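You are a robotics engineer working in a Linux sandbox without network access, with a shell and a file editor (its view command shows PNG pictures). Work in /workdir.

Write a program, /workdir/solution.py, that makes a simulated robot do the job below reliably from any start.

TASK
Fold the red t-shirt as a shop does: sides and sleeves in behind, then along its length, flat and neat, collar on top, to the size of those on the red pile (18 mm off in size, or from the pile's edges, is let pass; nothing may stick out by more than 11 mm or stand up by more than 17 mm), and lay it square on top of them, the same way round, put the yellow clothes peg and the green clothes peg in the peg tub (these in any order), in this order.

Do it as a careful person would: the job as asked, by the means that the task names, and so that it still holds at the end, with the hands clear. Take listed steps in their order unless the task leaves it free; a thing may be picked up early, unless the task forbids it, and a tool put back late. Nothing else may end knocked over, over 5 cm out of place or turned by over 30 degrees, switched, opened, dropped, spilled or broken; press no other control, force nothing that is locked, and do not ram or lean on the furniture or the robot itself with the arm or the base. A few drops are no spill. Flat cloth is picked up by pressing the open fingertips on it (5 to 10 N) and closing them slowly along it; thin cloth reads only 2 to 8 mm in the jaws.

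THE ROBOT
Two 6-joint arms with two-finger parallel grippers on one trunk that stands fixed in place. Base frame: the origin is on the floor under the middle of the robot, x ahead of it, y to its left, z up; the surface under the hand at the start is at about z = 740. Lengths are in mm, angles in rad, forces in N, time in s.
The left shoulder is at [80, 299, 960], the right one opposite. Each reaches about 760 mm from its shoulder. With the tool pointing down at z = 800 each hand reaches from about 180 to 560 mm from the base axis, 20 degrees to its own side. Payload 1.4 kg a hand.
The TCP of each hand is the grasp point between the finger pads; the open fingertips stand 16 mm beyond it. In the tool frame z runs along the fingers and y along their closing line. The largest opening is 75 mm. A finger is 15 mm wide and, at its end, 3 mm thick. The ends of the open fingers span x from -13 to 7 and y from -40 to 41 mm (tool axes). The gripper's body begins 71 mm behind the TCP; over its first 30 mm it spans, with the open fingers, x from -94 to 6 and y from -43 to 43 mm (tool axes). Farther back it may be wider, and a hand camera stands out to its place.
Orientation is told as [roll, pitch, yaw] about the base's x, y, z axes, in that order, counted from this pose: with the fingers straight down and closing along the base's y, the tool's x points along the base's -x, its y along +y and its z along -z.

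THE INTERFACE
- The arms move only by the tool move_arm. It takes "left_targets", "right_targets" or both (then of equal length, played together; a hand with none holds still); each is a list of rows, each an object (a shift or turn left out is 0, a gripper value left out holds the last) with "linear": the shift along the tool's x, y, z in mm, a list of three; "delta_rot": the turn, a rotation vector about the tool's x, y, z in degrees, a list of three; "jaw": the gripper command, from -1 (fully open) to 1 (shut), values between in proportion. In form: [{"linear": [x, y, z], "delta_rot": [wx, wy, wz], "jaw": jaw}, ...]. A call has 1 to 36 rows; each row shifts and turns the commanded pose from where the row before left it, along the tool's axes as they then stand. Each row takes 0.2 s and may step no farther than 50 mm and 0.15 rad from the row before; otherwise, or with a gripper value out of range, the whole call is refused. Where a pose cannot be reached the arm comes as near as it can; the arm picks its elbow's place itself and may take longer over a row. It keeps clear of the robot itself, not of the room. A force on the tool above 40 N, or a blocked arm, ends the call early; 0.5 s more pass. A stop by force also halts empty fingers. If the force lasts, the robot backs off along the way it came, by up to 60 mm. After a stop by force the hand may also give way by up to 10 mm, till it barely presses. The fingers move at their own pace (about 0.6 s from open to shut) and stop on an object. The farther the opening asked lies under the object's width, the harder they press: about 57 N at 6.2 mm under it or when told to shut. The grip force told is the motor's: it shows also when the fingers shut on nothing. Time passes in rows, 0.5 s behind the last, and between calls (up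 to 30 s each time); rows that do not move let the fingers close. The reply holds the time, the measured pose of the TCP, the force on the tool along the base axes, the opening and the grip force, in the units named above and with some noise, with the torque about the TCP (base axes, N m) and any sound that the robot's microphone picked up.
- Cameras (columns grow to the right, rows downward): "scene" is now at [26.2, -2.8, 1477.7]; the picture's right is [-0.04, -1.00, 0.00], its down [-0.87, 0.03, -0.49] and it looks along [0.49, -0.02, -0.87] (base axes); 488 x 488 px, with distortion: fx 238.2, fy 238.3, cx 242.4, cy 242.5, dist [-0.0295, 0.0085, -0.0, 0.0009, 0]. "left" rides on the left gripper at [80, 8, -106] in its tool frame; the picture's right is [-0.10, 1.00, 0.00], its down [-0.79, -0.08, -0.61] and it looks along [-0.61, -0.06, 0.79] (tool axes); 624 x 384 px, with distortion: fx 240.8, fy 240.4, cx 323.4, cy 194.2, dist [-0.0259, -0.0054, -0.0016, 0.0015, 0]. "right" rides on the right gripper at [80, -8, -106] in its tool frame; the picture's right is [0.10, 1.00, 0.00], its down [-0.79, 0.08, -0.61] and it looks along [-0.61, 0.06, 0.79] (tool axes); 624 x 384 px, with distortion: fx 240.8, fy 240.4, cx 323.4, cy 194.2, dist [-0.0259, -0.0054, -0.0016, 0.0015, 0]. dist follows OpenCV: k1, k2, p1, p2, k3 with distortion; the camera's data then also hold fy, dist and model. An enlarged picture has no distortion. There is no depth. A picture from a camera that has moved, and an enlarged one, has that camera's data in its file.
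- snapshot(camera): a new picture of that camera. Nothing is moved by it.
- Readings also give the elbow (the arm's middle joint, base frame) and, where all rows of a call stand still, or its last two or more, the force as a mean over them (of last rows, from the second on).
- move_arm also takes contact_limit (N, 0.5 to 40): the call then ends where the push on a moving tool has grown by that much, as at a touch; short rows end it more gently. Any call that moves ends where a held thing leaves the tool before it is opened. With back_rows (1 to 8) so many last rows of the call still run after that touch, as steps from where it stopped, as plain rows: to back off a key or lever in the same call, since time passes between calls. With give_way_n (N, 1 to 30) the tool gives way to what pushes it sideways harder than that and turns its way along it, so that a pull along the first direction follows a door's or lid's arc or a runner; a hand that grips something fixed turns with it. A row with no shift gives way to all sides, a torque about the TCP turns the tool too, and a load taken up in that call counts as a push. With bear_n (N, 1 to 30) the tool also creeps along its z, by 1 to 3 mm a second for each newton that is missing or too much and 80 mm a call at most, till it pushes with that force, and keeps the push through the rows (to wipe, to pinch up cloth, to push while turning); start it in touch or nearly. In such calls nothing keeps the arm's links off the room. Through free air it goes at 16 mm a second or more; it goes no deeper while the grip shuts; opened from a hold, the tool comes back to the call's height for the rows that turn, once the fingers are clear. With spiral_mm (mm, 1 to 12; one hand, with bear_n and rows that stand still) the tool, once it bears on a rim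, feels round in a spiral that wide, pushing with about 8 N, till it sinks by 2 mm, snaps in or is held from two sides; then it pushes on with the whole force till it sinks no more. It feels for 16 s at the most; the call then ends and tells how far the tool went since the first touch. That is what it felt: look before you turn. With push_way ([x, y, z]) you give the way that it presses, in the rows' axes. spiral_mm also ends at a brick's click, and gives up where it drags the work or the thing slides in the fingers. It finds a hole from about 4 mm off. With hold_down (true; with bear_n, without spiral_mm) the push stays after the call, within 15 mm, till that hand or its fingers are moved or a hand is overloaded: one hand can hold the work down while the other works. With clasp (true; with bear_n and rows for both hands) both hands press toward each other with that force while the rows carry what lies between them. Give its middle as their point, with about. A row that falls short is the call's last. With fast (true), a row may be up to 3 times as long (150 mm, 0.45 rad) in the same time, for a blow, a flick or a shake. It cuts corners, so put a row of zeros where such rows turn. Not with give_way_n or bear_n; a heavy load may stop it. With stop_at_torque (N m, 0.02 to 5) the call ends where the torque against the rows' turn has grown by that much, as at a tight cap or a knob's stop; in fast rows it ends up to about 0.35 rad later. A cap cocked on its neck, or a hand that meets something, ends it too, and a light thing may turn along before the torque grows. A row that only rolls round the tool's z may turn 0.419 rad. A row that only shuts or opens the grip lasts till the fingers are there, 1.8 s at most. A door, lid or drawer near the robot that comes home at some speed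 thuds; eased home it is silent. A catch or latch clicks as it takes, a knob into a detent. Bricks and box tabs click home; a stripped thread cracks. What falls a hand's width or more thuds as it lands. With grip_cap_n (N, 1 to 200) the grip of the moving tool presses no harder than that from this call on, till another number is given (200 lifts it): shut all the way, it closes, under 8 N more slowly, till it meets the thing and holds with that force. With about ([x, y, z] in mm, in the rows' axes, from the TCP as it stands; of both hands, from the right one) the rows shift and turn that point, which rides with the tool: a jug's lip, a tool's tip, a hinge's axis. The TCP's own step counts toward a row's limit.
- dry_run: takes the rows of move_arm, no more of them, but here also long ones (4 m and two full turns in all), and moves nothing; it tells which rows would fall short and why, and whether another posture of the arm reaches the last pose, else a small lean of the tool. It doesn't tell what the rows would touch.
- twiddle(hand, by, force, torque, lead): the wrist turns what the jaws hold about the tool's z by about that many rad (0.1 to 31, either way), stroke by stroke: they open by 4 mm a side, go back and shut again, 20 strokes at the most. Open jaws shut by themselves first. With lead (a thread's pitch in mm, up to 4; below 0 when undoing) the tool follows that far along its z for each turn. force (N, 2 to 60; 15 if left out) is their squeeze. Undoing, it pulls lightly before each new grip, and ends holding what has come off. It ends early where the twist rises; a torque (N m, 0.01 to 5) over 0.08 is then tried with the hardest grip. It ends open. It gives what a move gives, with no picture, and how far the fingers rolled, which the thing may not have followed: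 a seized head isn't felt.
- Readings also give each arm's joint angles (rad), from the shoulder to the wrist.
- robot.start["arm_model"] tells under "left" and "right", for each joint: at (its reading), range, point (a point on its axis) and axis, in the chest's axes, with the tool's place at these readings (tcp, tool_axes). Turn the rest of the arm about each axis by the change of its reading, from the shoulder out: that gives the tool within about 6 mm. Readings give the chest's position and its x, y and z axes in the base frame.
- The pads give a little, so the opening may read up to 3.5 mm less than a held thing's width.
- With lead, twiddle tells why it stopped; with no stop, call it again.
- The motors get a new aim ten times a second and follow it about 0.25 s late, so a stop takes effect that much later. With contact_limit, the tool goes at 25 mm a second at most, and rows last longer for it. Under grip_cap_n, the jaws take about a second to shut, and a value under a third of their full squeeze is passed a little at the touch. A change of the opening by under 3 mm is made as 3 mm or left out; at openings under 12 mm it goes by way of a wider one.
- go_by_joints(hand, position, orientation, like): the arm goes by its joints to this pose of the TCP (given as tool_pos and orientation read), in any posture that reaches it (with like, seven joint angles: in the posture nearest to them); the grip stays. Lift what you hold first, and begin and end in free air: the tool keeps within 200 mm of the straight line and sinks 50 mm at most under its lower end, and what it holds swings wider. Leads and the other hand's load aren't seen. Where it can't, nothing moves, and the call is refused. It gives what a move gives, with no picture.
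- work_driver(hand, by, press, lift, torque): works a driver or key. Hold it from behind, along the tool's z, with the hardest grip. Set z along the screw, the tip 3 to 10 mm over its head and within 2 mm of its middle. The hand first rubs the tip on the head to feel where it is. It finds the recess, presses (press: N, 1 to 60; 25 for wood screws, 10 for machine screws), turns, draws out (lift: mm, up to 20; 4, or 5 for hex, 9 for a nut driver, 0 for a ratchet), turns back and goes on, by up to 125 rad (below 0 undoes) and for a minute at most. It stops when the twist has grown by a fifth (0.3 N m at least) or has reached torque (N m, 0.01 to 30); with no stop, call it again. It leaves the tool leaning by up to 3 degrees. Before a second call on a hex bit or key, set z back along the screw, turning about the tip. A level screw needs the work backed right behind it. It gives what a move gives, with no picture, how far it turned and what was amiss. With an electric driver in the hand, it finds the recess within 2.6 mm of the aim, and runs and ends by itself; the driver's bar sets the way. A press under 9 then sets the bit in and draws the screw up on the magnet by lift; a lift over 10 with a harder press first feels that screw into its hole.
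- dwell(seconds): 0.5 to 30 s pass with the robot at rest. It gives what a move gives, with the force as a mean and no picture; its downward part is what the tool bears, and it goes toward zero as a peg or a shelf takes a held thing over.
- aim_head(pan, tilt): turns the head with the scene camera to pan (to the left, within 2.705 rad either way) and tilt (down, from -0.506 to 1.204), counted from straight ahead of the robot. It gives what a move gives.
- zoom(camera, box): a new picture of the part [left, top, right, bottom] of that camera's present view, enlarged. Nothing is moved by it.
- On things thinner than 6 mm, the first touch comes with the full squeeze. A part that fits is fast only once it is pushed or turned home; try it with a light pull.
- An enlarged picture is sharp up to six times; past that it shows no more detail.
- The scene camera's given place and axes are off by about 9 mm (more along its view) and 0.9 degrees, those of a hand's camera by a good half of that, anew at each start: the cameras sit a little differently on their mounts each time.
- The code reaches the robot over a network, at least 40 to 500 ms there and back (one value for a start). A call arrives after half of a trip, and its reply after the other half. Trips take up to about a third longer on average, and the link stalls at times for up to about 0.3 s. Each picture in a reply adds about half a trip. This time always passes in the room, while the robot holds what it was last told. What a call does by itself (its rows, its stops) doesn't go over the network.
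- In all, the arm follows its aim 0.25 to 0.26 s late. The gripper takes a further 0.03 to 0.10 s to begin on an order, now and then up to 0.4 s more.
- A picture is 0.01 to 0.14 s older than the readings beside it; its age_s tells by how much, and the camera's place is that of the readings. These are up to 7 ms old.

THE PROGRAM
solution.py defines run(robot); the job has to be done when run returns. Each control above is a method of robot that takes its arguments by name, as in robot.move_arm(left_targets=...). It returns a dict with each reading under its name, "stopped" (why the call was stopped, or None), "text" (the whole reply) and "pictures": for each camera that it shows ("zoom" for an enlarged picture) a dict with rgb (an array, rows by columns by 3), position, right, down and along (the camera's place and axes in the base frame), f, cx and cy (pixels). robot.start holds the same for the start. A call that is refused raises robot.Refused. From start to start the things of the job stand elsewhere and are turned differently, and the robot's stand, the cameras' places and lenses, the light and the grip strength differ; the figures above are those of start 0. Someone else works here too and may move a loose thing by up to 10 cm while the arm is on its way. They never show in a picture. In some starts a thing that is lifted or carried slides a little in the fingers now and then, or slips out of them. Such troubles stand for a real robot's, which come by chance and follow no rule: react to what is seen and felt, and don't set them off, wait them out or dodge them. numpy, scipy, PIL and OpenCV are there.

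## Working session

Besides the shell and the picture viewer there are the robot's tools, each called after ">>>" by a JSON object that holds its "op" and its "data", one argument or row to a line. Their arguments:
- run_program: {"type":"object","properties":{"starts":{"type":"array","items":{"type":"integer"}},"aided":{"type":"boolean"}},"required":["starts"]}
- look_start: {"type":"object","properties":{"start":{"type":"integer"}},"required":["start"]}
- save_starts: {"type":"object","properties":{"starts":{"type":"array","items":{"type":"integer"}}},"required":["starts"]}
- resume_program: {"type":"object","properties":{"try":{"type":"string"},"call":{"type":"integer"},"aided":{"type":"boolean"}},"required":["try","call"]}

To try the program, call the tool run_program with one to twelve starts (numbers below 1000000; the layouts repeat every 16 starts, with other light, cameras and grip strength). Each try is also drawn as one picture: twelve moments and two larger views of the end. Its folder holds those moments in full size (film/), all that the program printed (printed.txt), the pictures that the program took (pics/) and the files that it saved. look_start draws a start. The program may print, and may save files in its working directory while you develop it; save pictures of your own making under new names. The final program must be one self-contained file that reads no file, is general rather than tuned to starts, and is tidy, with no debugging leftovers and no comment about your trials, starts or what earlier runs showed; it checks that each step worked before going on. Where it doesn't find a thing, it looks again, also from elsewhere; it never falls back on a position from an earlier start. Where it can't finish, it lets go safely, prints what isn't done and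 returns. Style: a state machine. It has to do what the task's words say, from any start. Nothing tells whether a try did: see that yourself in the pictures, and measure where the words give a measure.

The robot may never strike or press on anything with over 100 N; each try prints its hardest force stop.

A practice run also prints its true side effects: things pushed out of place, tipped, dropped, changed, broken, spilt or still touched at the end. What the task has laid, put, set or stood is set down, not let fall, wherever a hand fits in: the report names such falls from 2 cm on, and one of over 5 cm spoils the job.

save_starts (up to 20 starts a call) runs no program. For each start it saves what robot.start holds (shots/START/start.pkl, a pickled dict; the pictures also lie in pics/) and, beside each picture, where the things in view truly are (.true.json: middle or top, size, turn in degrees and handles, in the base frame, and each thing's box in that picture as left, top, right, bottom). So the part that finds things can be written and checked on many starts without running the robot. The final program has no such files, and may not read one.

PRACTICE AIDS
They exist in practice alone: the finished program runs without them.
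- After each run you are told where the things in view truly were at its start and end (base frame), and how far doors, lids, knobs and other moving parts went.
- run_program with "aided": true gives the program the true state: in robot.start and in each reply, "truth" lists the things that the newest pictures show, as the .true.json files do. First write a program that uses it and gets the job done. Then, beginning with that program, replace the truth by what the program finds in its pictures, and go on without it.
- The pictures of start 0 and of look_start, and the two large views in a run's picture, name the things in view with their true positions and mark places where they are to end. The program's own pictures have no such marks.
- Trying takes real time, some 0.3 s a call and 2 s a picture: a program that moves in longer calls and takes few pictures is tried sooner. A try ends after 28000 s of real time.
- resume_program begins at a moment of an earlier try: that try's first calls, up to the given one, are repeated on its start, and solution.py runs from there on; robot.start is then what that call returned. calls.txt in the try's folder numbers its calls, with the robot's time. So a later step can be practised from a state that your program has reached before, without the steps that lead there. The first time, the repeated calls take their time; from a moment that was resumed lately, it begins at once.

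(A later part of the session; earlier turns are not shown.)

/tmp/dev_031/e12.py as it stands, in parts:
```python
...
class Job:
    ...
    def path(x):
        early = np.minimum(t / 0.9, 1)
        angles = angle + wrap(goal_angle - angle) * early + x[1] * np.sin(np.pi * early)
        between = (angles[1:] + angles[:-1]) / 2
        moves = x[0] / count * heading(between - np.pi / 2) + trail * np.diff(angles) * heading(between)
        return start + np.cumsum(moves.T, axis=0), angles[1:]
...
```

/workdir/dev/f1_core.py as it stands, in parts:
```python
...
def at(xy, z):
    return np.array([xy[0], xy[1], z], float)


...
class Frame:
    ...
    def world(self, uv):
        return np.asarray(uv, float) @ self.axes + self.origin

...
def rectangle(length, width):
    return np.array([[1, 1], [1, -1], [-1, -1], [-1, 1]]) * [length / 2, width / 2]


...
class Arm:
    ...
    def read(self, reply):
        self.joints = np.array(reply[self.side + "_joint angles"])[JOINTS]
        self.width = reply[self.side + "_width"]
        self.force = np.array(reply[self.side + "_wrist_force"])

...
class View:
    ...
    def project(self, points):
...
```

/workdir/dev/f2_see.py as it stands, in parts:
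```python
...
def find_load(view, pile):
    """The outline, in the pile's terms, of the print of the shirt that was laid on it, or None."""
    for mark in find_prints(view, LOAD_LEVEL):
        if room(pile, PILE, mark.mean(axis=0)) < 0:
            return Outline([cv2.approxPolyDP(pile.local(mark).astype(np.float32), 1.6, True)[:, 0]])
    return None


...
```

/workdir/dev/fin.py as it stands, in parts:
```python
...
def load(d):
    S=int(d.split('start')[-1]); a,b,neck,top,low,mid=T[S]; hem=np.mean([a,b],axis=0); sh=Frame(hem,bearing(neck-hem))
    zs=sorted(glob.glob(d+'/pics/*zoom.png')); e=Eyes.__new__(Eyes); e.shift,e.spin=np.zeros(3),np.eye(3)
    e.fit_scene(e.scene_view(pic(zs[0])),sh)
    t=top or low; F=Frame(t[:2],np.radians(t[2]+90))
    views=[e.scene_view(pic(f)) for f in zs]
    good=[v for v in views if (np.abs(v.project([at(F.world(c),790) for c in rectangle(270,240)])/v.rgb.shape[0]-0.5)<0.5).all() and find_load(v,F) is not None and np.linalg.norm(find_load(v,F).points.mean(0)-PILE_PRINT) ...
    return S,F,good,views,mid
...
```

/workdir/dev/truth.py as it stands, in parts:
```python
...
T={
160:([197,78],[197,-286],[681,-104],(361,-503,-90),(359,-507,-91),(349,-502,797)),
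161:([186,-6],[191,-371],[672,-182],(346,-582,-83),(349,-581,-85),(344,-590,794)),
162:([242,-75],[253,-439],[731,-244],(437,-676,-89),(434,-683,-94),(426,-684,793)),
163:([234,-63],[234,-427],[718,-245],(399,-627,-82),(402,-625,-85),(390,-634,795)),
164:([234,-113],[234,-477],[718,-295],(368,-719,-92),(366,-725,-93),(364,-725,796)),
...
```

```bash
cd /workdir/dev; cmp ../solution.py old/solution_048.py && cmp ../solution.py ../runs/048_start309/solution.py && echo same; cat truth.py | head -8; cat >> truth.py <<'E'

T.update({
309:([270,-99],[259,-464],np.array([748,-296]),(462,-684,-100),(461,-691,-103),(451,-676)),
325:([270,-99],[259,-464],np.array([748,-296]),(459,-691,-102),(456,-699,-105),(453,-682)),
308:([234,-113],[234,-477],np.array([718,-295]),(363,-721,-91),(362,-723,-92),(359,-719)),
316:([284,-13],[284,-377],np.array([768,-195]),(599,-602,-90),(598,-603,-93),(597,-601)),
317:([234,-63],[234,-427],np.array([718,-245]),(374,-594,-96),(375,-603,-98),(372,-593)),
318:([196,84],[189,-281],np.array([676,-108]),(367,-500,-83),(368,-499,-84),(362,-505)),
319:([259,93],[252,-272],np.array([739,-98]),(383,-487,-87),(384,-489,-89),(384,-492)),
310:([184,-63],[184,-427],np.array([668,-245]),(435,-664,-90),(430,-670,-95),(426,-670)),
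306:([242,-75],[253,-439],np.array([731,-244]),(444,-675,-89),(442,-680,-92),(431,-672)),
313:([186,82],[203,-283],np.array([678,-79]),(367,-468,-80),(368,-465,-82),(359,-471)),
305:([186,-6],[191,-371],np.array([672,-182]),(366,-581,-89),(364,-584,-90),(358,-583)),
312:([234,87],[234,-277],np.array([718,-95]),(357,-414,-91),(355,-419,-92),(355,-414)),
})
E
grep -q "import numpy" truth.py || sed -i '1i import numpy as np' truth.py; python3 fin.py 048; for d in ../runs/048_*; do echo "$d: $(cat $d/printed.txt | tr '\n' '|')"; done
```

```text
same
# start: (hem corner, hem corner, neck at start), (top slab x,y,yaw), (lower slab), shirt middle
T={
160:([197,78],[197,-286],[681,-104],(361,-503,-90),(359,-507,-91),(349,-502,797)),
161:([186,-6],[191,-371],[672,-182],(346,-582,-83),(349,-581,-85),(344,-590,794)),
162:([242,-75],[253,-439],[731,-244],(437,-676,-89),(434,-683,-94),(426,-684,793)),
163:([234,-63],[234,-427],[718,-245],(399,-627,-82),(402,-625,-85),(390,-634,795)),
164:([234,-113],[234,-477],[718,-295],(368,-719,-92),(366,-725,-93),(364,-725,796)),
165:([270,-99],[259,-464],[748,-296],None,(455,-696,-103),(442,-679,795)),
305 1 outline [-125. -129.] [129. 119.] print [-40.  12.] middle [-8. -2.]
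306 3 outline [-132. -119.] [124. 129.] print [-40.  16.] middle [-13.   3.]
../runs/048_start305: Done.|
../runs/048_start306: Done.|
../runs/048_start308: Done.|
../runs/048_start309: Done.|
../runs/048_start310: Done.|
../runs/048_start312: Done.|
../runs/048_start313: Done.|
../runs/048_start316: put_pegs: the yellow peg is not in the fingers|Done.|
../runs/048_start317: clear_lane: stopped in row 6 (left hand): the held thing left the tool; the commanded pose is now the measured one|Done.|
../runs/048_start318: Done.|
../runs/048_start319: Done.|
../runs/048_start325: Done.|Traceback (most recent call last):
  File "/workdir/dev/fin.py", line 23, in <module>
    S,F,good,_,mid=load(d); v=good[-1]
                              ~~~~^^^^
IndexError: list index out of range
```

View /tmp/a.png

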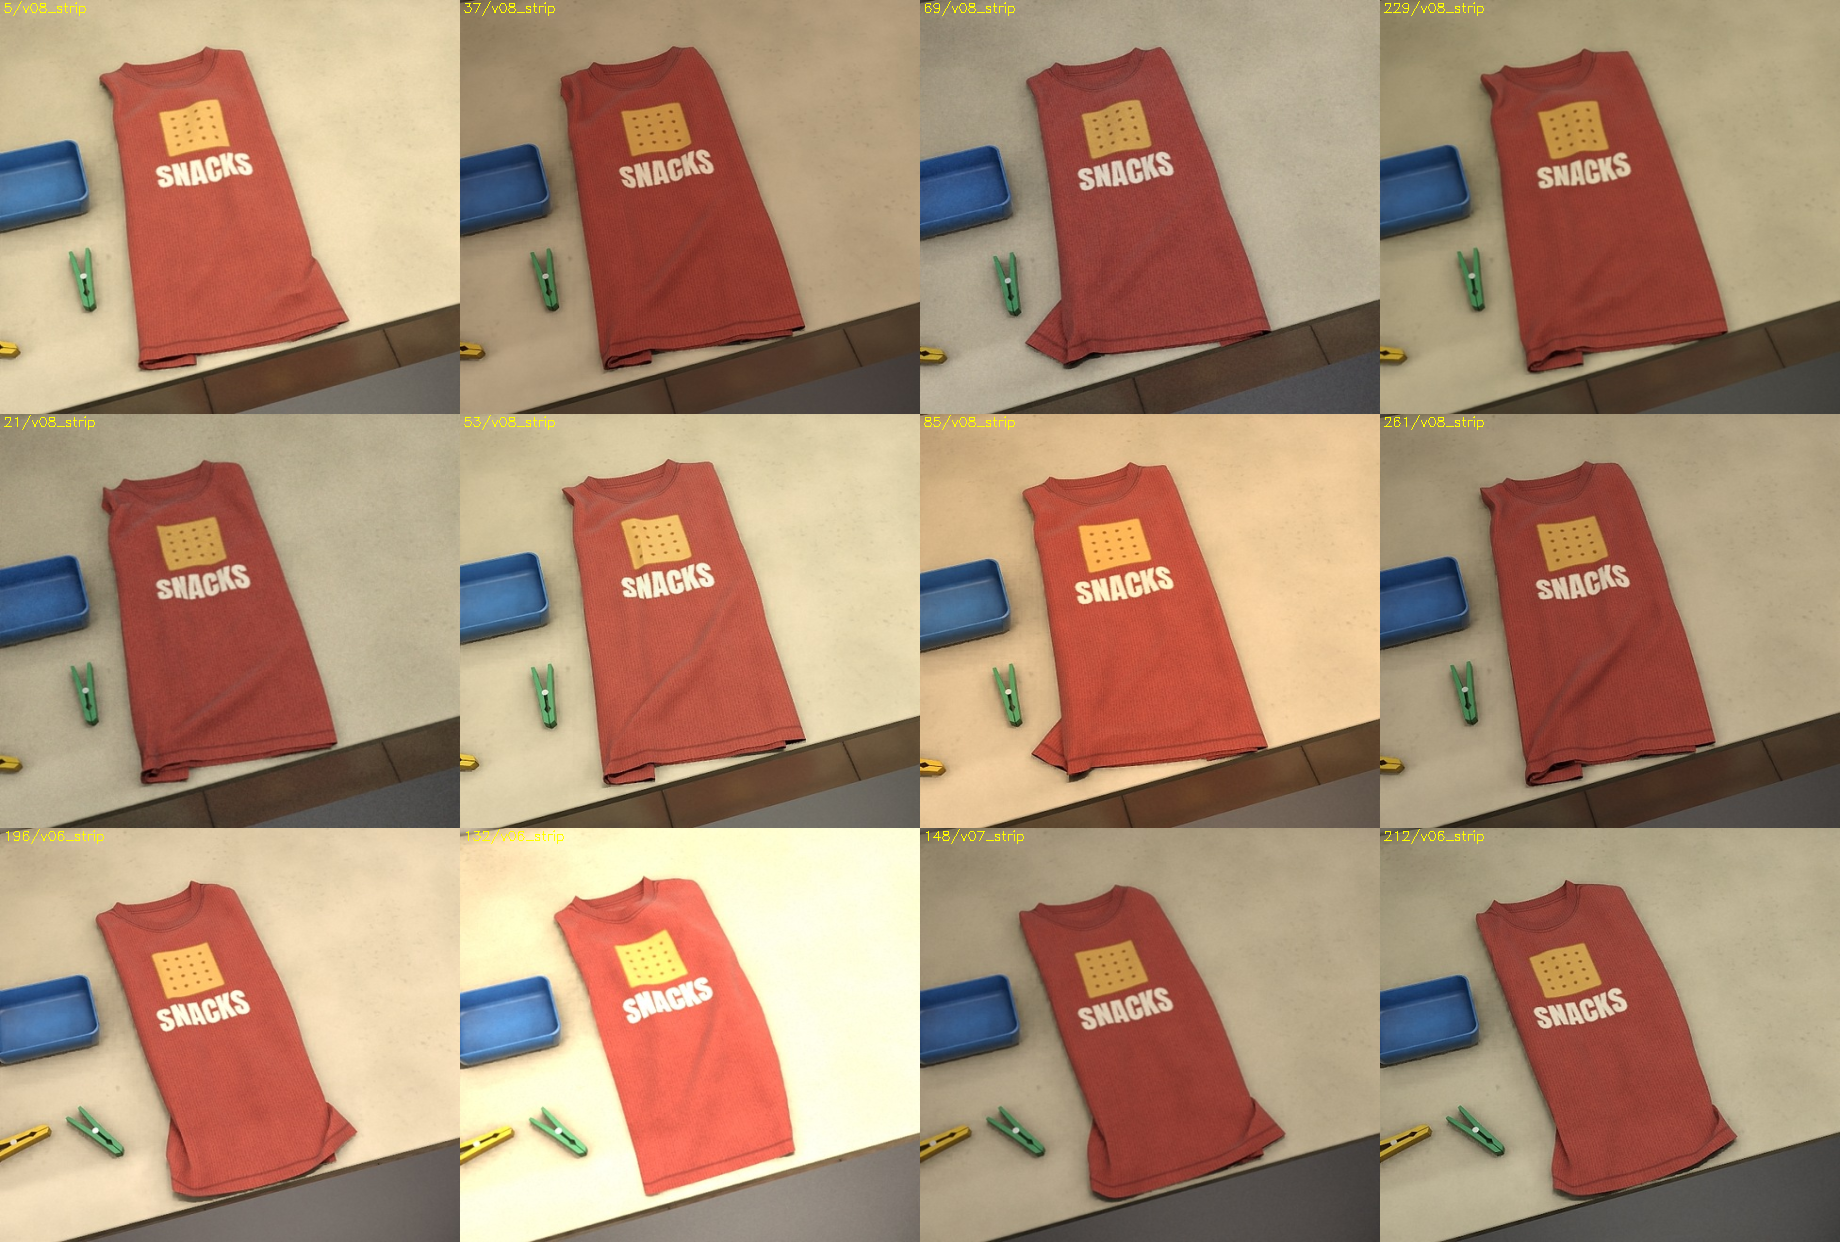

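```bash
cd /workdir/dev; ls ../runs/048_start308/pics | grep png | tr '\n' ' '; echo; ls ../runs/048_start308/film; tail -5 ../runs/048_start308/calls.txt; python3 - <<'E'
import sys; sys.argv=['x']; sys.path.insert(0,'.')
from fin import *
np.set_printoptions(precision=2,suppress=True)
for d in sorted(glob.glob('/workdir/runs/048*')):
    S,F,good,views,mid=load(d); zs=sorted(glob.glob(d+'/pics/*zoom.png')); out=[]
    for f,v in zip(zs,views):
        L=find_load(v,F); inside=np.abs(v.project([at(F.world(c),790) for c in rectangle(270,240)])/v.rgb.shape[0]-0.5).max()
        if L is not None: out.append((os.path.basename(f)[:3],round(inside,2),L.points.mean(0).round().tolist()))
    print(S,len(good),out[-3:])
E
```

```text
000_left.png 000_right.png 000_scene.png 004_scene.png 005_zoom.png 008_right.png 012_right.png 015_right.png 019_right.png 022_right.png 025_right.png 029_right.png 032_right.png 036_right.png 039_right.png 043_right.png 046_right.png 052_left.png 056_left.png 059_left.png 063_left.png 066_left.png 069_left.png 073_left.png 076_left.png 080_left.png 083_left.png 087_left.png 090_left.png 094_scene.png 097_zoom.png 098_zoom.png 099_zoom.png 100_zoom.png 103_zoom.png 143_zoom.png 146_zoom.png 159_zoom.png 171_zoom.png 203_zoom.png 204_zoom.png 207_zoom.png 219_zoom.png 231_zoom.png 243_zoom.png 255_zoom.png 258_zoom.png 259_zoom.png 260_zoom.png 265_left.png 274_left.png 281_left.png 282_left.png 283_left.png 284_left.png 288_left.png 298_left.png 304_left.png 305_left.png 306_left.png 307_left.png 
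00_0s.png
01_17s.png
02_43s.png
03_62s.png
04_78s.png
05_97s.png
06_130s.png
07_157s.png
08_188s.png
09_228s.png
10_287s.png
11_334s.png
278 329.1 s move_arm
279 329.3 s dry_run
280 332.9 s move_arm
281 333.0 s dry_run
282 334.2 s move_arm
305 1 [('148', np.float64(0.33), [-64.0, 24.0]), ('221', np.float64(0.4), [-43.0, 67.0]), ('233', np.float64(0.34), [-40.0, 12.0])]
306 3 [('167', np.float64(0.34), [-50.0, 31.0]), ('251', np.float64(0.45), [-49.0, 96.0]), ('263', np.float64(0.33), [-40.0, 16.0])]
308 0 [('103', np.float64(0.66), [-49.0, 36.0]), ('146', np.float64(0.34), [-53.0, 34.0]), ('243', np.float64(0.44), [-39.0, 83.0])]
309 1 [('167', np.float64(0.31), [-67.0, 34.0]), ('251', np.float64(0.35), [-121.0, 13.0]), ('263', np.float64(0.31), [-41.0, 7.0])]
310 1 [('142', np.float64(0.32), [-64.0, 28.0]), ('240', np.float64(0.39), [-43.0, 39.0]), ('252', np.float64(0.33), [-41.0, 1.0])]
312 3 [('202', np.float64(0.55), [-45.0, 92.0]), ('205', np.float64(0.5), [-45.0, 92.0]), ('217', np.float64(0.33), [-40.0, 3.0])]
313 3 [('152', np.float64(0.36), [-60.0, 21.0]), ('213', np.float64(0.41), [-36.0, 45.0]), ('225', np.float64(0.35), [-35.0, -6.0])]
316 1 [('175', np.float64(0.34), [-72.0, 32.0]), ('271', np.float64(0.41), [-118.0, -6.0]), ('283', np.float64(0.33), [-28.0, -7.0])]
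317 3 [('173', np.float64(0.35), [-37.0, 27.0]), ('245', np.float64(0.46), [-38.0, 75.0]), ('257', np.float64(0.34), [-31.0, 5.0])]
318 3 [('156', np.float64(0.35), [-60.0, 20.0]), ('217', np.float64(0.45), [-33.0, 86.0]), ('229', np.float64(0.35), [-34.0, 5.0])]
319 3 [('156', np.float64(0.34), [-56.0, 20.0]), ('217', np.float64(0.45), [-36.0, 61.0]), ('229', np.float64(0.34), [-30.0, -13.0])]
325 1 [('168', np.float64(0.33), [-69.0, 42.0]), ('252', np.float64(0.35), [-121.0, 12.0]), ('264', np.float64(0.31), [-33.0, 5.0])]
```

```bash
cd /workdir; cmp solution.py dev/old/solution_048.py && echo same; cat dev/fin.py; ls runs | tail -15; ls runs/048_start308/pics | tail -30
```

```text
same
"""fin.py RUN [z]: last close-up of the pile of final-form runs, rectified in the true pile frame"""
import sys,re,glob,os,json,importlib.util; sys.path.insert(0,'/workdir/dev')
import numpy as np,cv2
from truth import T
src=''.join(l for p in ('f1_core','f2_see') for l in open(f'/workdir/dev/{p}.py') if not l.rstrip().endswith('# DEV')); exec(src)
def pic(f):
    p=json.load(open(f[:-4]+'.json')); p['rgb']=cv2.imread(f)[:,:,::-1].copy(); p['position']=np.array(p['position']); return p
def grid(ims,cols,name='/tmp/a.png'):
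    ims=ims+[np.zeros_like(ims[0])]*(-len(ims)%cols)
    cv2.imwrite(name,np.vstack([np.hstack(ims[i:i+cols]) for i in range(0,len(ims),cols)])[:,:,::-1])
def load(d):
    S=int(d.split('start')[-1]); a,b,neck,top,low,mid=T[S]; hem=np.mean([a,b],axis=0); sh=Frame(hem,bearing(neck-hem))
    zs=sorted(glob.glob(d+'/pics/*zoom.png')); e=Eyes.__new__(Eyes); e.shift,e.spin=np.zeros(3),np.eye(3)
    e.fit_scene(e.scene_view(pic(zs[0])),sh)
    t=top or low; F=Frame(t[:2],np.radians(t[2]+90))
    views=[e.scene_view(pic(f)) for f in zs]
    good=[v for v in views if (np.abs(v.project([at(F.world(c),790) for c in rectangle(270,240)])/v.rgb.shape[0]-0.5)<0.5).all() and find_load(v,F) is not None and np.linalg.norm(find_load(v,F).points.mean(0)-PILE_PRINT)<30]
    return S,F,good,views,mid
if __name__=='__main__':
  z=float(sys.argv[2]) if len(sys.argv)>2 else 789; s=float(os.environ.get('S',0.75)); ims=[]; only=os.environ.get('ONLY','').split()
  for d in sorted(glob.glob(f'/workdir/runs/{sys.argv[1]}*')):
    if only and d.split('start')[-1] not in only: continue
    S,F,good,_,mid=load(d); v=good[-1]
    im=v.plan(F,np.arange(170,-170,-s),np.arange(160,-160,-s),z).copy()
    for g,c in ((0,(0,0,255)),(18,(0,160,0))):
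        cv2.rectangle(im,(int((160-107.5-g)/s),int((170-122-g)/s)),(int((160+107.5+g)/s),int((170+122+g)/s)),c,1)
    cv2.putText(im,str(S),(4,16),0,0.6,(0,0,0),2); ims.append(im)
    o=F.local(cloth_outline(v,z)); print(S,len(good),'outline',o.min(0).round(),o.max(0).round(),'print',find_load(v,F).points.mean(0).round(),'middle',F.local(mid).round())
  grid(ims,min(4,len(ims)))
047_start53
047_start69
047_start85
048_start305
048_start306
048_start308
048_start309
048_start310
048_start312
048_start313
048_start316
048_start317
048_start318
048_start319
048_start325
258_zoom.json
258_zoom.png
259_zoom.json
259_zoom.png
260_zoom.json
260_zoom.png
265_left.json
265_left.png
274_left.json
274_left.png
281_left.json
281_left.png
282_left.json
282_left.png
283_left.json
283_left.png
284_left.json
284_left.png
288_left.json
288_left.png
298_left.json
298_left.png
304_left.json
304_left.png
305_left.json
305_left.png
306_left.json
306_left.png
307_left.json
307_left.png
```

```bash
cd /workdir/dev; python3 - <<'E'
import re
s=open('fin.py').read()
s=s.replace("S,F,good,_,mid=load(d); v=good[-1]","S,F,good,views,mid=load(d)\n    if not good: good=[v for v in views if (np.abs(v.project([at(F.world(c),790) for c in rectangle(270,240)])/v.rgb.shape[0]-0.5)<0.5).all()]\n    v=good[-1]")
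s=s.replace("find_load(v,F).points.mean(0).round()","(find_load(v,F).points.mean(0).round() if find_load(v,F) is not None else None)")
open('fin.py','w').write(s)
E
timeout 250 python3 fin.py 048; ls ../runs/048_start308/pics/*zoom.png; cat ../runs/048_start308/printed.txt | tail -20
```

```text
305 1 outline [-125. -129.] [129. 119.] print [-40.  12.] middle [-8. -2.]
306 3 outline [-132. -119.] [124. 129.] print [-40.  16.] middle [-13.   3.]
308 4 outline [-126. -119.] [136. 137.] print None middle [-4.  2.]
309 1 outline [-134. -129.] [123. 125.] print [-41.   7.] middle [-12.   6.]
310 1 outline [-134. -132.] [120. 128.] print [-41.   1.] middle [-9. -6.]
312 3 outline [-117. -124.] [131. 115.] print [-40.   3.] middle [-2. -0.]
313 3 outline [-125. -124.] [126. 115.] print [-35.  -6.] middle [-8. -2.]
316 1 outline [-138. -120.] [127. 128.] print [-28.  -7.] middle [-2.  1.]
317 3 outline [-127. -122.] [136. 123.] print [-31.   5.] middle [-2.  1.]
318 3 outline [-131. -124.] [136. 122.] print [-34.   5.] middle [-6. -4.]
319 3 outline [-133. -123.] [137. 118.] print [-30. -13.] middle [ 1. -5.]
325 1 outline [-137. -114.] [139. 122.] print [-33.   5.] middle [-8.  8.]
../runs/048_start308/pics/005_zoom.png
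../runs/048_start308/pics/097_zoom.png
../runs/048_start308/pics/098_zoom.png
../runs/048_start308/pics/099_zoom.png
../runs/048_start308/pics/100_zoom.png
../runs/048_start308/pics/103_zoom.png
../runs/048_start308/pics/143_zoom.png
../runs/048_start308/pics/146_zoom.png
../runs/048_start308/pics/159_zoom.png
../runs/048_start308/pics/171_zoom.png
../runs/048_start308/pics/203_zoom.png
../runs/048_start308/pics/204_zoom.png
../runs/048_start308/pics/207_zoom.png
../runs/048_start308/pics/219_zoom.png
../runs/048_start308/pics/231_zoom.png
../runs/048_start308/pics/243_zoom.png
../runs/048_start308/pics/255_zoom.png
../runs/048_start308/pics/258_zoom.png
../runs/048_start308/pics/259_zoom.png
../runs/048_start308/pics/260_zoom.png
Done.
```

View /tmp/a.png

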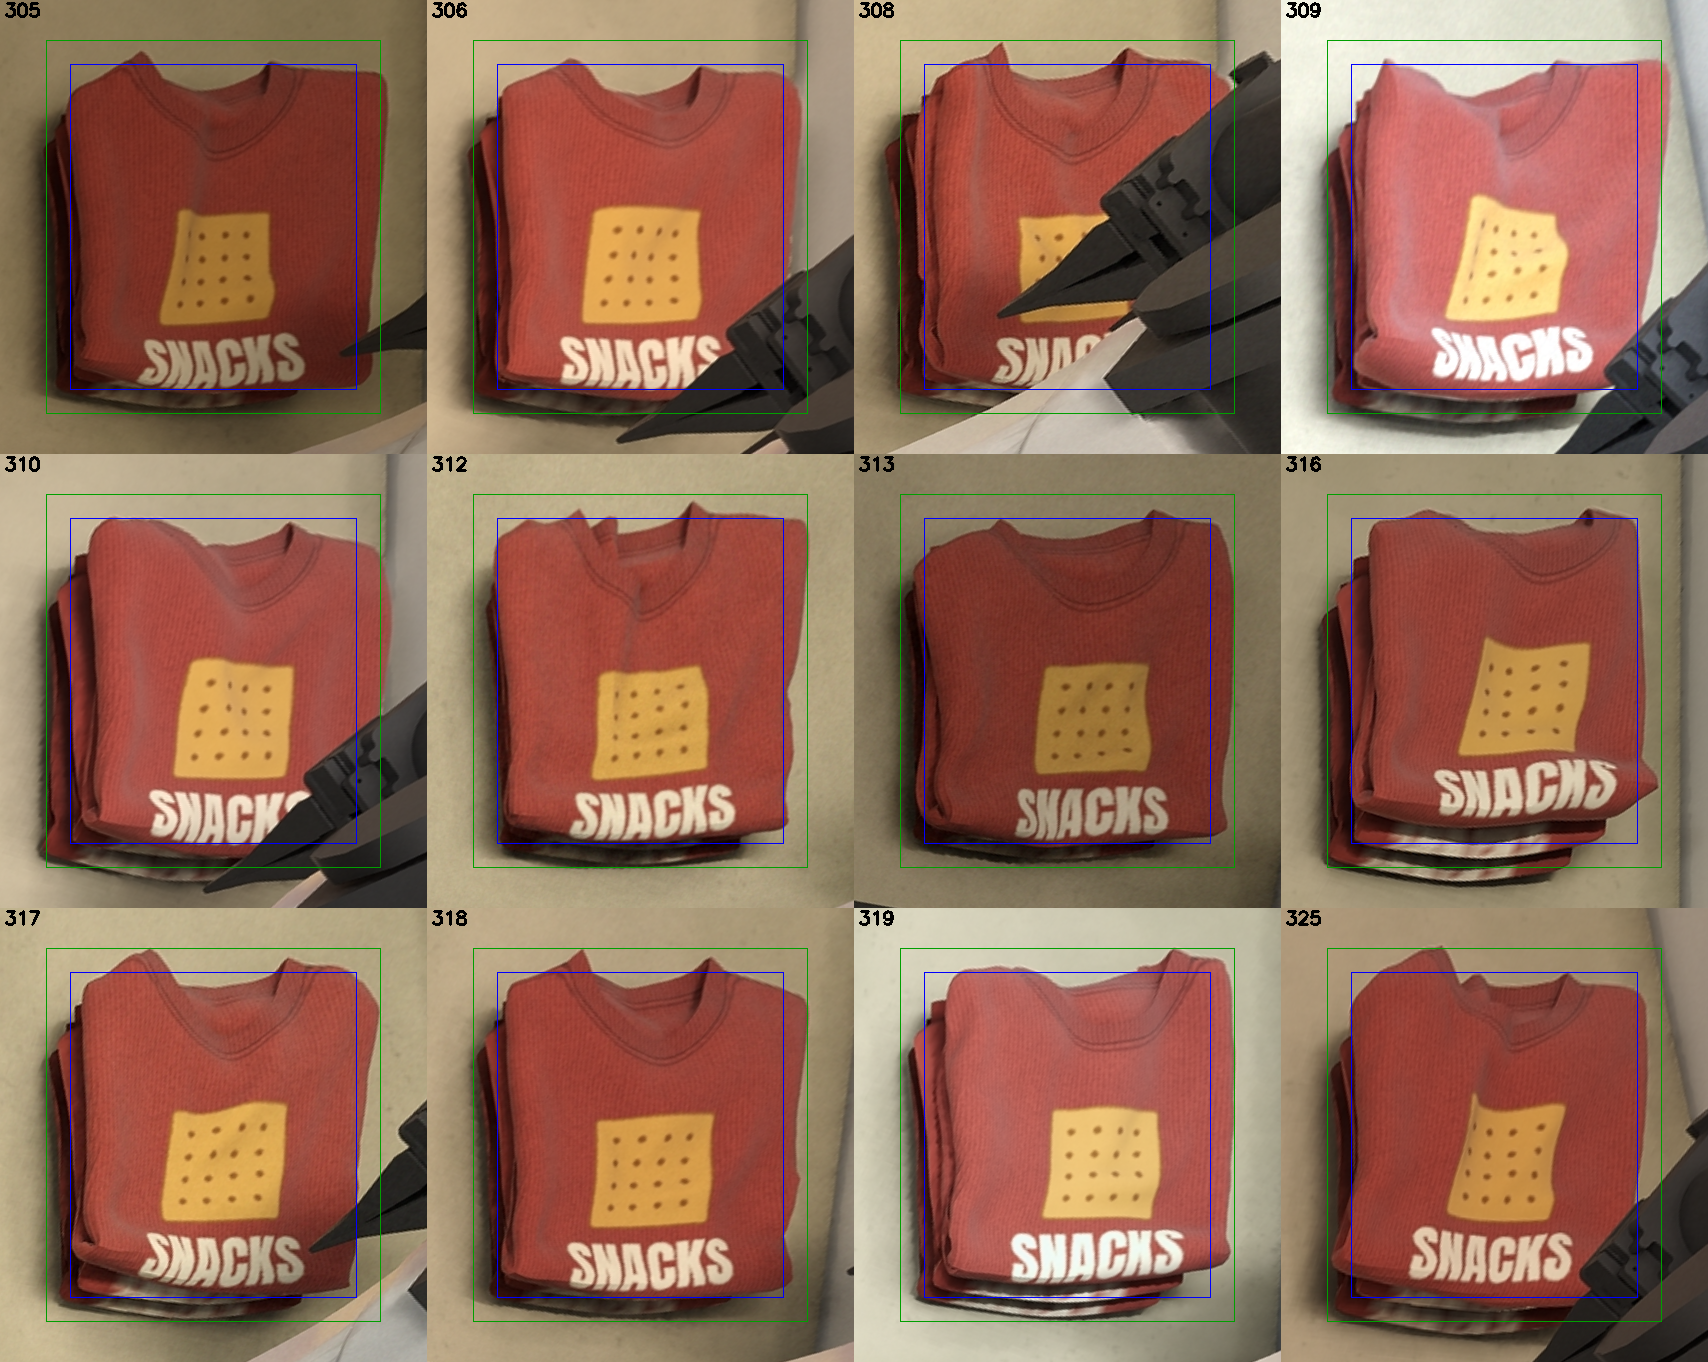

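```bash
ls /workdir/runs/048_start308 /workdir/runs/048_start308/film
```

```text
/workdir/runs/048_start308:
calls.txt
film
film.png
pics
printed.txt
solution.py

/workdir/runs/048_start308/film:
00_0s.png
01_17s.png
02_43s.png
03_62s.png
04_78s.png
05_97s.png
06_130s.png
07_157s.png
08_188s.png
09_228s.png
10_287s.png
11_334s.png
```

```bash
cd /workdir/dev; grep -n "305\|309\|310\|316\|325" truth.py | head -20; head -12 truth.py; ls ../runs/048_start309/pics | tr '\n' ' '; grep -n "PILE_\|^def \|^class " ../solution.py | head -150
```

```text
19:309:([270,-99],[259,-464],np.array([748,-296]),(462,-684,-100),(461,-691,-103),(451,-676)),
20:325:([270,-99],[259,-464],np.array([748,-296]),(459,-691,-102),(456,-699,-105),(453,-682)),
22:316:([284,-13],[284,-377],np.array([768,-195]),(599,-602,-90),(598,-603,-93),(597,-601)),
26:310:([184,-63],[184,-427],np.array([668,-245]),(435,-664,-90),(430,-670,-95),(426,-670)),
29:305:([186,-6],[191,-371],np.array([672,-182]),(366,-581,-89),(364,-584,-90),(358,-583)),
import numpy as np
# start: (hem corner, hem corner, neck at start), (top slab x,y,yaw), (lower slab), shirt middle
T={
160:([197,78],[197,-286],[681,-104],(361,-503,-90),(359,-507,-91),(349,-502,797)),
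161:([186,-6],[191,-371],[672,-182],(346,-582,-83),(349,-581,-85),(344,-590,794)),
162:([242,-75],[253,-439],[731,-244],(437,-676,-89),(434,-683,-94),(426,-684,793)),
163:([234,-63],[234,-427],[718,-245],(399,-627,-82),(402,-625,-85),(390,-634,795)),
164:([234,-113],[234,-477],[718,-295],(368,-719,-92),(366,-725,-93),(364,-725,796)),
165:([270,-99],[259,-464],[748,-296],None,(455,-696,-103),(442,-679,795)),
166:([184,-63],[184,-427],[668,-245],(430,-665,-92),(427,-671,-94),(419,-678,793)),
167:([196,-17],[203,-382],[683,-189],(345,-583,-103),(342,-592,-106),(332,-586,794)),
168:([234,87],[234,-277],[718,-95],(362,-413,-95),(359,-421,-96),(351,-418,794)),
000_left.json 000_left.png 000_right.json 000_right.png 000_scene.json 000_scene.png 004_scene.json 004_scene.png 005_zoom.json 005_zoom.png 008_right.json 008_right.png 012_right.json 012_right.png 015_right.json 015_right.png 019_right.json 019_right.png 022_right.json 022_right.png 026_right.json 026_right.png 029_right.json 029_right.png 033_right.json 033_right.png 036_right.json 036_right.png 040_right.json 040_right.png 043_right.json 043_right.png 047_right.json 047_right.png 054_left.json 054_left.png 057_left.json 057_left.png 061_left.json 061_left.png 064_left.json 064_left.png 068_left.json 068_left.png 071_left.json 071_left.png 075_left.json 075_left.png 078_left.json 078_left.png 082_left.json 082_left.png 085_left.json 085_left.png 089_left.json 089_left.png 092_left.json 092_left.png 096_scene.json 096_scene.png 099_zoom.json 099_zoom.png 100_zoom.json 100_zoom.png 101_zoom.json 101_zoom.png 102_zoom.json 102_zoom.png 107_left.json 107_left.png 123_left.json 123_left.png 127_zoom.json 127_zoom.png 142_right.json 142_right.png 164_zoom.json 164_zoom.png 167_zoom.json 167_zoom.png 179_zoom.json 179_zoom.png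 211_zoom.json 211_zoom.png 212_zoom.json 212_zoom.png 215_zoom.json 215_zoom.png 227_zoom.json 227_zoom.png 239_zoom.json 239_zoom.png 251_zoom.json 251_zoom.png 263_zoom.json 263_zoom.png 266_zoom.json 266_zoom.png 267_zoom.json 267_zoom.png 268_zoom.json 268_zoom.png 273_left.json 273_left.png 282_left.json 282_left.png 289_left.json 289_left.png 290_left.json 290_left.png 291_left.json 291_left.png 292_left.json 292_left.png 296_left.json 296_left.png 305_left.json 305_left.png 312_left.json 312_left.png 313_left.json 313_left.png 314_left.json 314_left.png 315_left.json 315_left.png 17:class Trouble(Exception):
21:class Barred(Trouble):
27:def unit(v):
32:def heading(angle):
36:def bearing(v):
40:def wrap(angle):
44:def at(xy, z):
48:def skew(a):
52:def turn(vector):
56:def turn_vector(matrix):
60:def dot(a, b):
64:def cross(a, b):
68:def attitude(yaw, pitch=0.0, lean=0.0):
73:def spun(tool, angle):
77:def tipped(tool, way):
82:def upright(tool, slack):
89:def facing(tool):
94:def swing(a, b, t):
99:def blend(a, b, t):
104:def stride(a, b):
108:class Frame:
130:def distance(a, b):
134:def rectangle(length, width):
138:def room(frame, size, points):
144:def fractions(count):
148:def resample(knots, step):
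156:def steadied(start, rows, span):
177:def off_plate(points):
181:class Arm:
323:class Body:
443:def step_row(before, after):
448:def jaw(width):
454:def camera_axes(picture):
458:class View:
495:def channels(rgb, blur=0.7):
499:def is_red(rgb):
504:def red_edges(rgb):
528:class Outline:
545:def register(view, outline, pivot, spread, scales, start=None):
576:def finger_pixels(pictures, expected):
592:class Eyes:
700:def survey_poses(arm, shirt, corner, far_corner, count):
728:TUB_FLOOR, TUB_RIM, PILE_TOP = TABLE + 4, TABLE + 40, TABLE + 41
739:PILE_MARKS = Outline([
746:PILE_PRINT = np.array([-43.0, 3.0])
747:PILE_LEVEL, LOAD_LEVEL = PILE_TOP - 9, PILE_TOP + 26   # the print of its top shirt, and of one more laid on it
750:def tint(r, g):
756:def rim(frame, size):
761:def table_plan(view, z):
765:def contours(mask):
772:def patches(view, colour, z):
788:def find_peg(view, colour):
798:def find_tub(view):
810:def find_prints(view, z):
815:def fit_pattern(view, outline, guess, reach=80, turns=0.6, z=CLOTH):
848:def find_flat_shirt(view):
865:def find_pile(view, shirt):
867:    for mark in find_prints(view, PILE_LEVEL):
869:            frame, share = fit_pattern(view, PILE_MARKS, Frame(mark.mean(axis=0) - PILE_PRINT, 0), 60, 0.8, PILE_LEVEL)
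875:def find_load(view, pile):
883:def find_loaded_pile(view, load, guess):
893:def cloth_outline(view, z, pile=None):
897:        box = [at(corner, level) for corner in pile.world(rectangle(*np.add(PILE, 12))) for level in (TABLE, PILE_TOP)]
907:def border(points, start, end, sign):
922:class Strip:
963:PILE_SIDES = ((128, -0.1), (104, -0.075), (128, 0), (104, 0.075))   # how far each is from the middle, and off square
964:PILE_GYRATION, TURNING_RADIUS = 115.0, 500.0
971:def pinch_poses(arm, spots, yaw, turns):
989:def pinch(body, poses, opening, force):
1004:def pinch_up(body, side, spots, yaw, turns):
1021:def withdraw(body, opening=22.0):
1037:def carry(body, paths):
1044:class SideFold:
1112:class Hold:
1158:def slide(body, start, end, z, force):
1200:class Push:
1207:        depth, slant = PILE_SIDES[quarter]
1219:        self.touch = np.array([-depth, -np.diff(angles).mean() / (length * t[1]) * PILE_GYRATION ** 2])
1234:def shove(body, start, end, height):
1261:def peg_poses(arm, frame, z, grip):
1275:def unspun(tool):
1279:def peg_rest(arm, goal, level, grip):
1286:def peg_grip(body, peg, z, goal, level):
1314:class Job:
1516:            slide(self.body, self.pile, aim, PILE_TOP, FETCH_FORCE)
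1548:            return [*pile.world([collar - back * hang, 0]), PILE_TOP + height * hang, pile.angle, trail, inward * INWARD]
1564:        outline = pile.local(cloth_outline(view, PILE_TOP + 8))
1566:                or np.abs(self.load.points.mean(axis=0) - PILE_PRINT).max() > 28):
1666:            for frame, size, level in ((self.pile, np.add(PILE, 40), PILE_TOP + 12), (self.tub, np.add(TUB, 20), TUB_RIM)):
1704:def run(robot):
```

View /workdir/runs/048_start309/film.png

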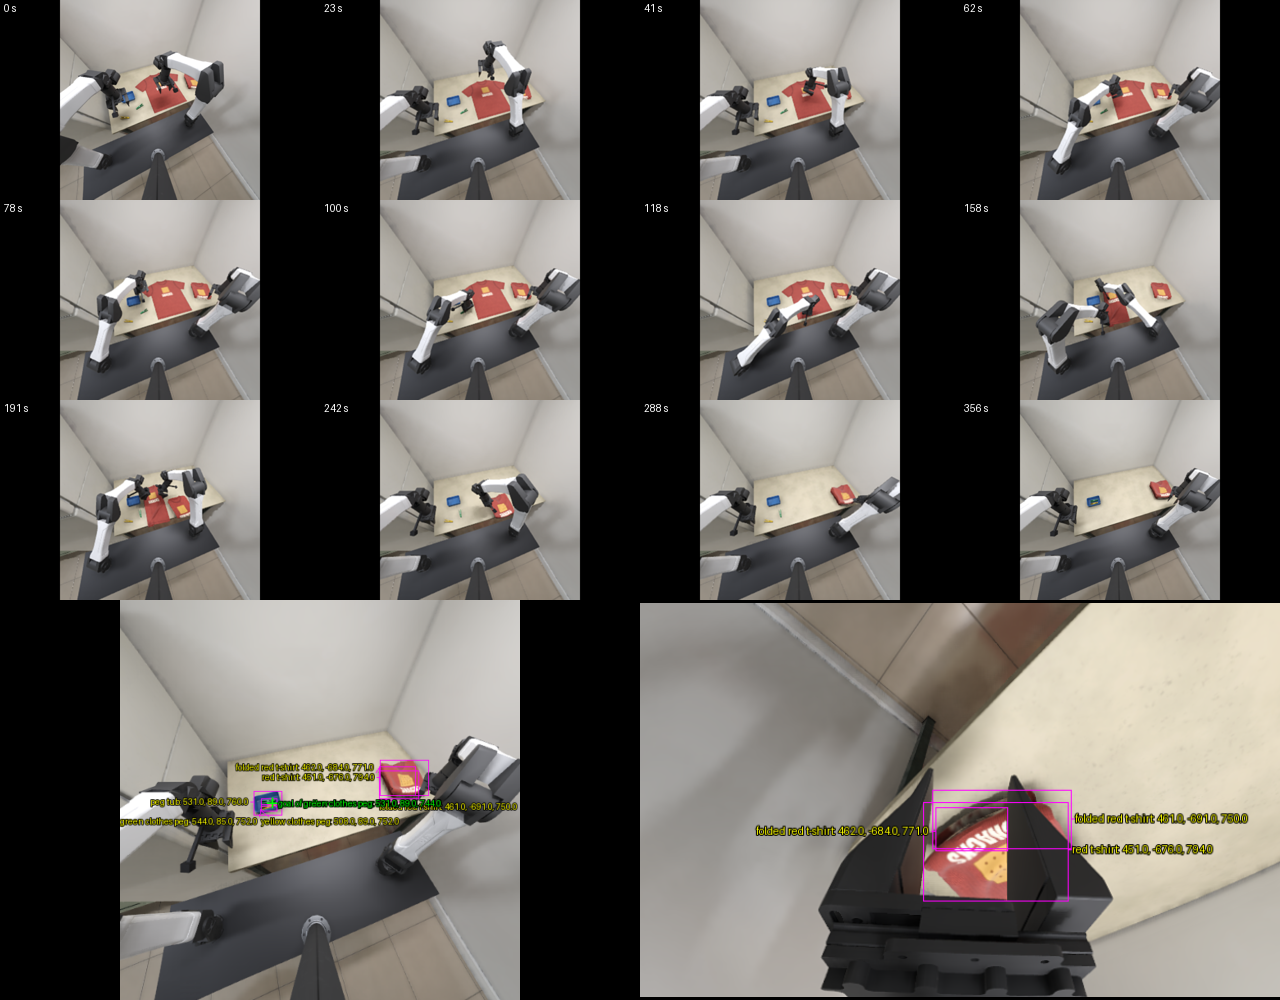

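```bash
cd /workdir/dev; timeout 250 python3 fin.py 048 800
```

```text
305 1 outline [-129. -117.] [121. 126.] print [-40.  12.] middle [-8. -2.]
306 3 outline [-135. -107.] [115. 137.] print [-40.  16.] middle [-13.   3.]
308 4 outline [-130. -106.] [126. 145.] print None middle [-4.  2.]
309 1 outline [-140. -118.] [112. 132.] print [-41.   7.] middle [-12.   6.]
310 1 outline [-138. -120.] [111. 136.] print [-41.   1.] middle [-9. -6.]
312 3 outline [-121. -116.] [124. 119.] print [-40.   3.] middle [-2. -0.]
313 3 outline [-122. -114.] [120. 122.] print [-35.  -6.] middle [-8. -2.]
316 1 outline [-144. -110.] [115. 135.] print [-28.  -7.] middle [-2.  1.]
317 3 outline [-131. -112.] [127. 129.] print [-31.   5.] middle [-2.  1.]
318 3 outline [-133. -114.] [129. 129.] print [-34.   5.] middle [-6. -4.]
319 3 outline [-136. -114.] [129. 124.] print [-30. -13.] middle [ 1. -5.]
325 1 outline [-144. -103.] [128. 129.] print [-33.   5.] middle [-8.  8.]
```

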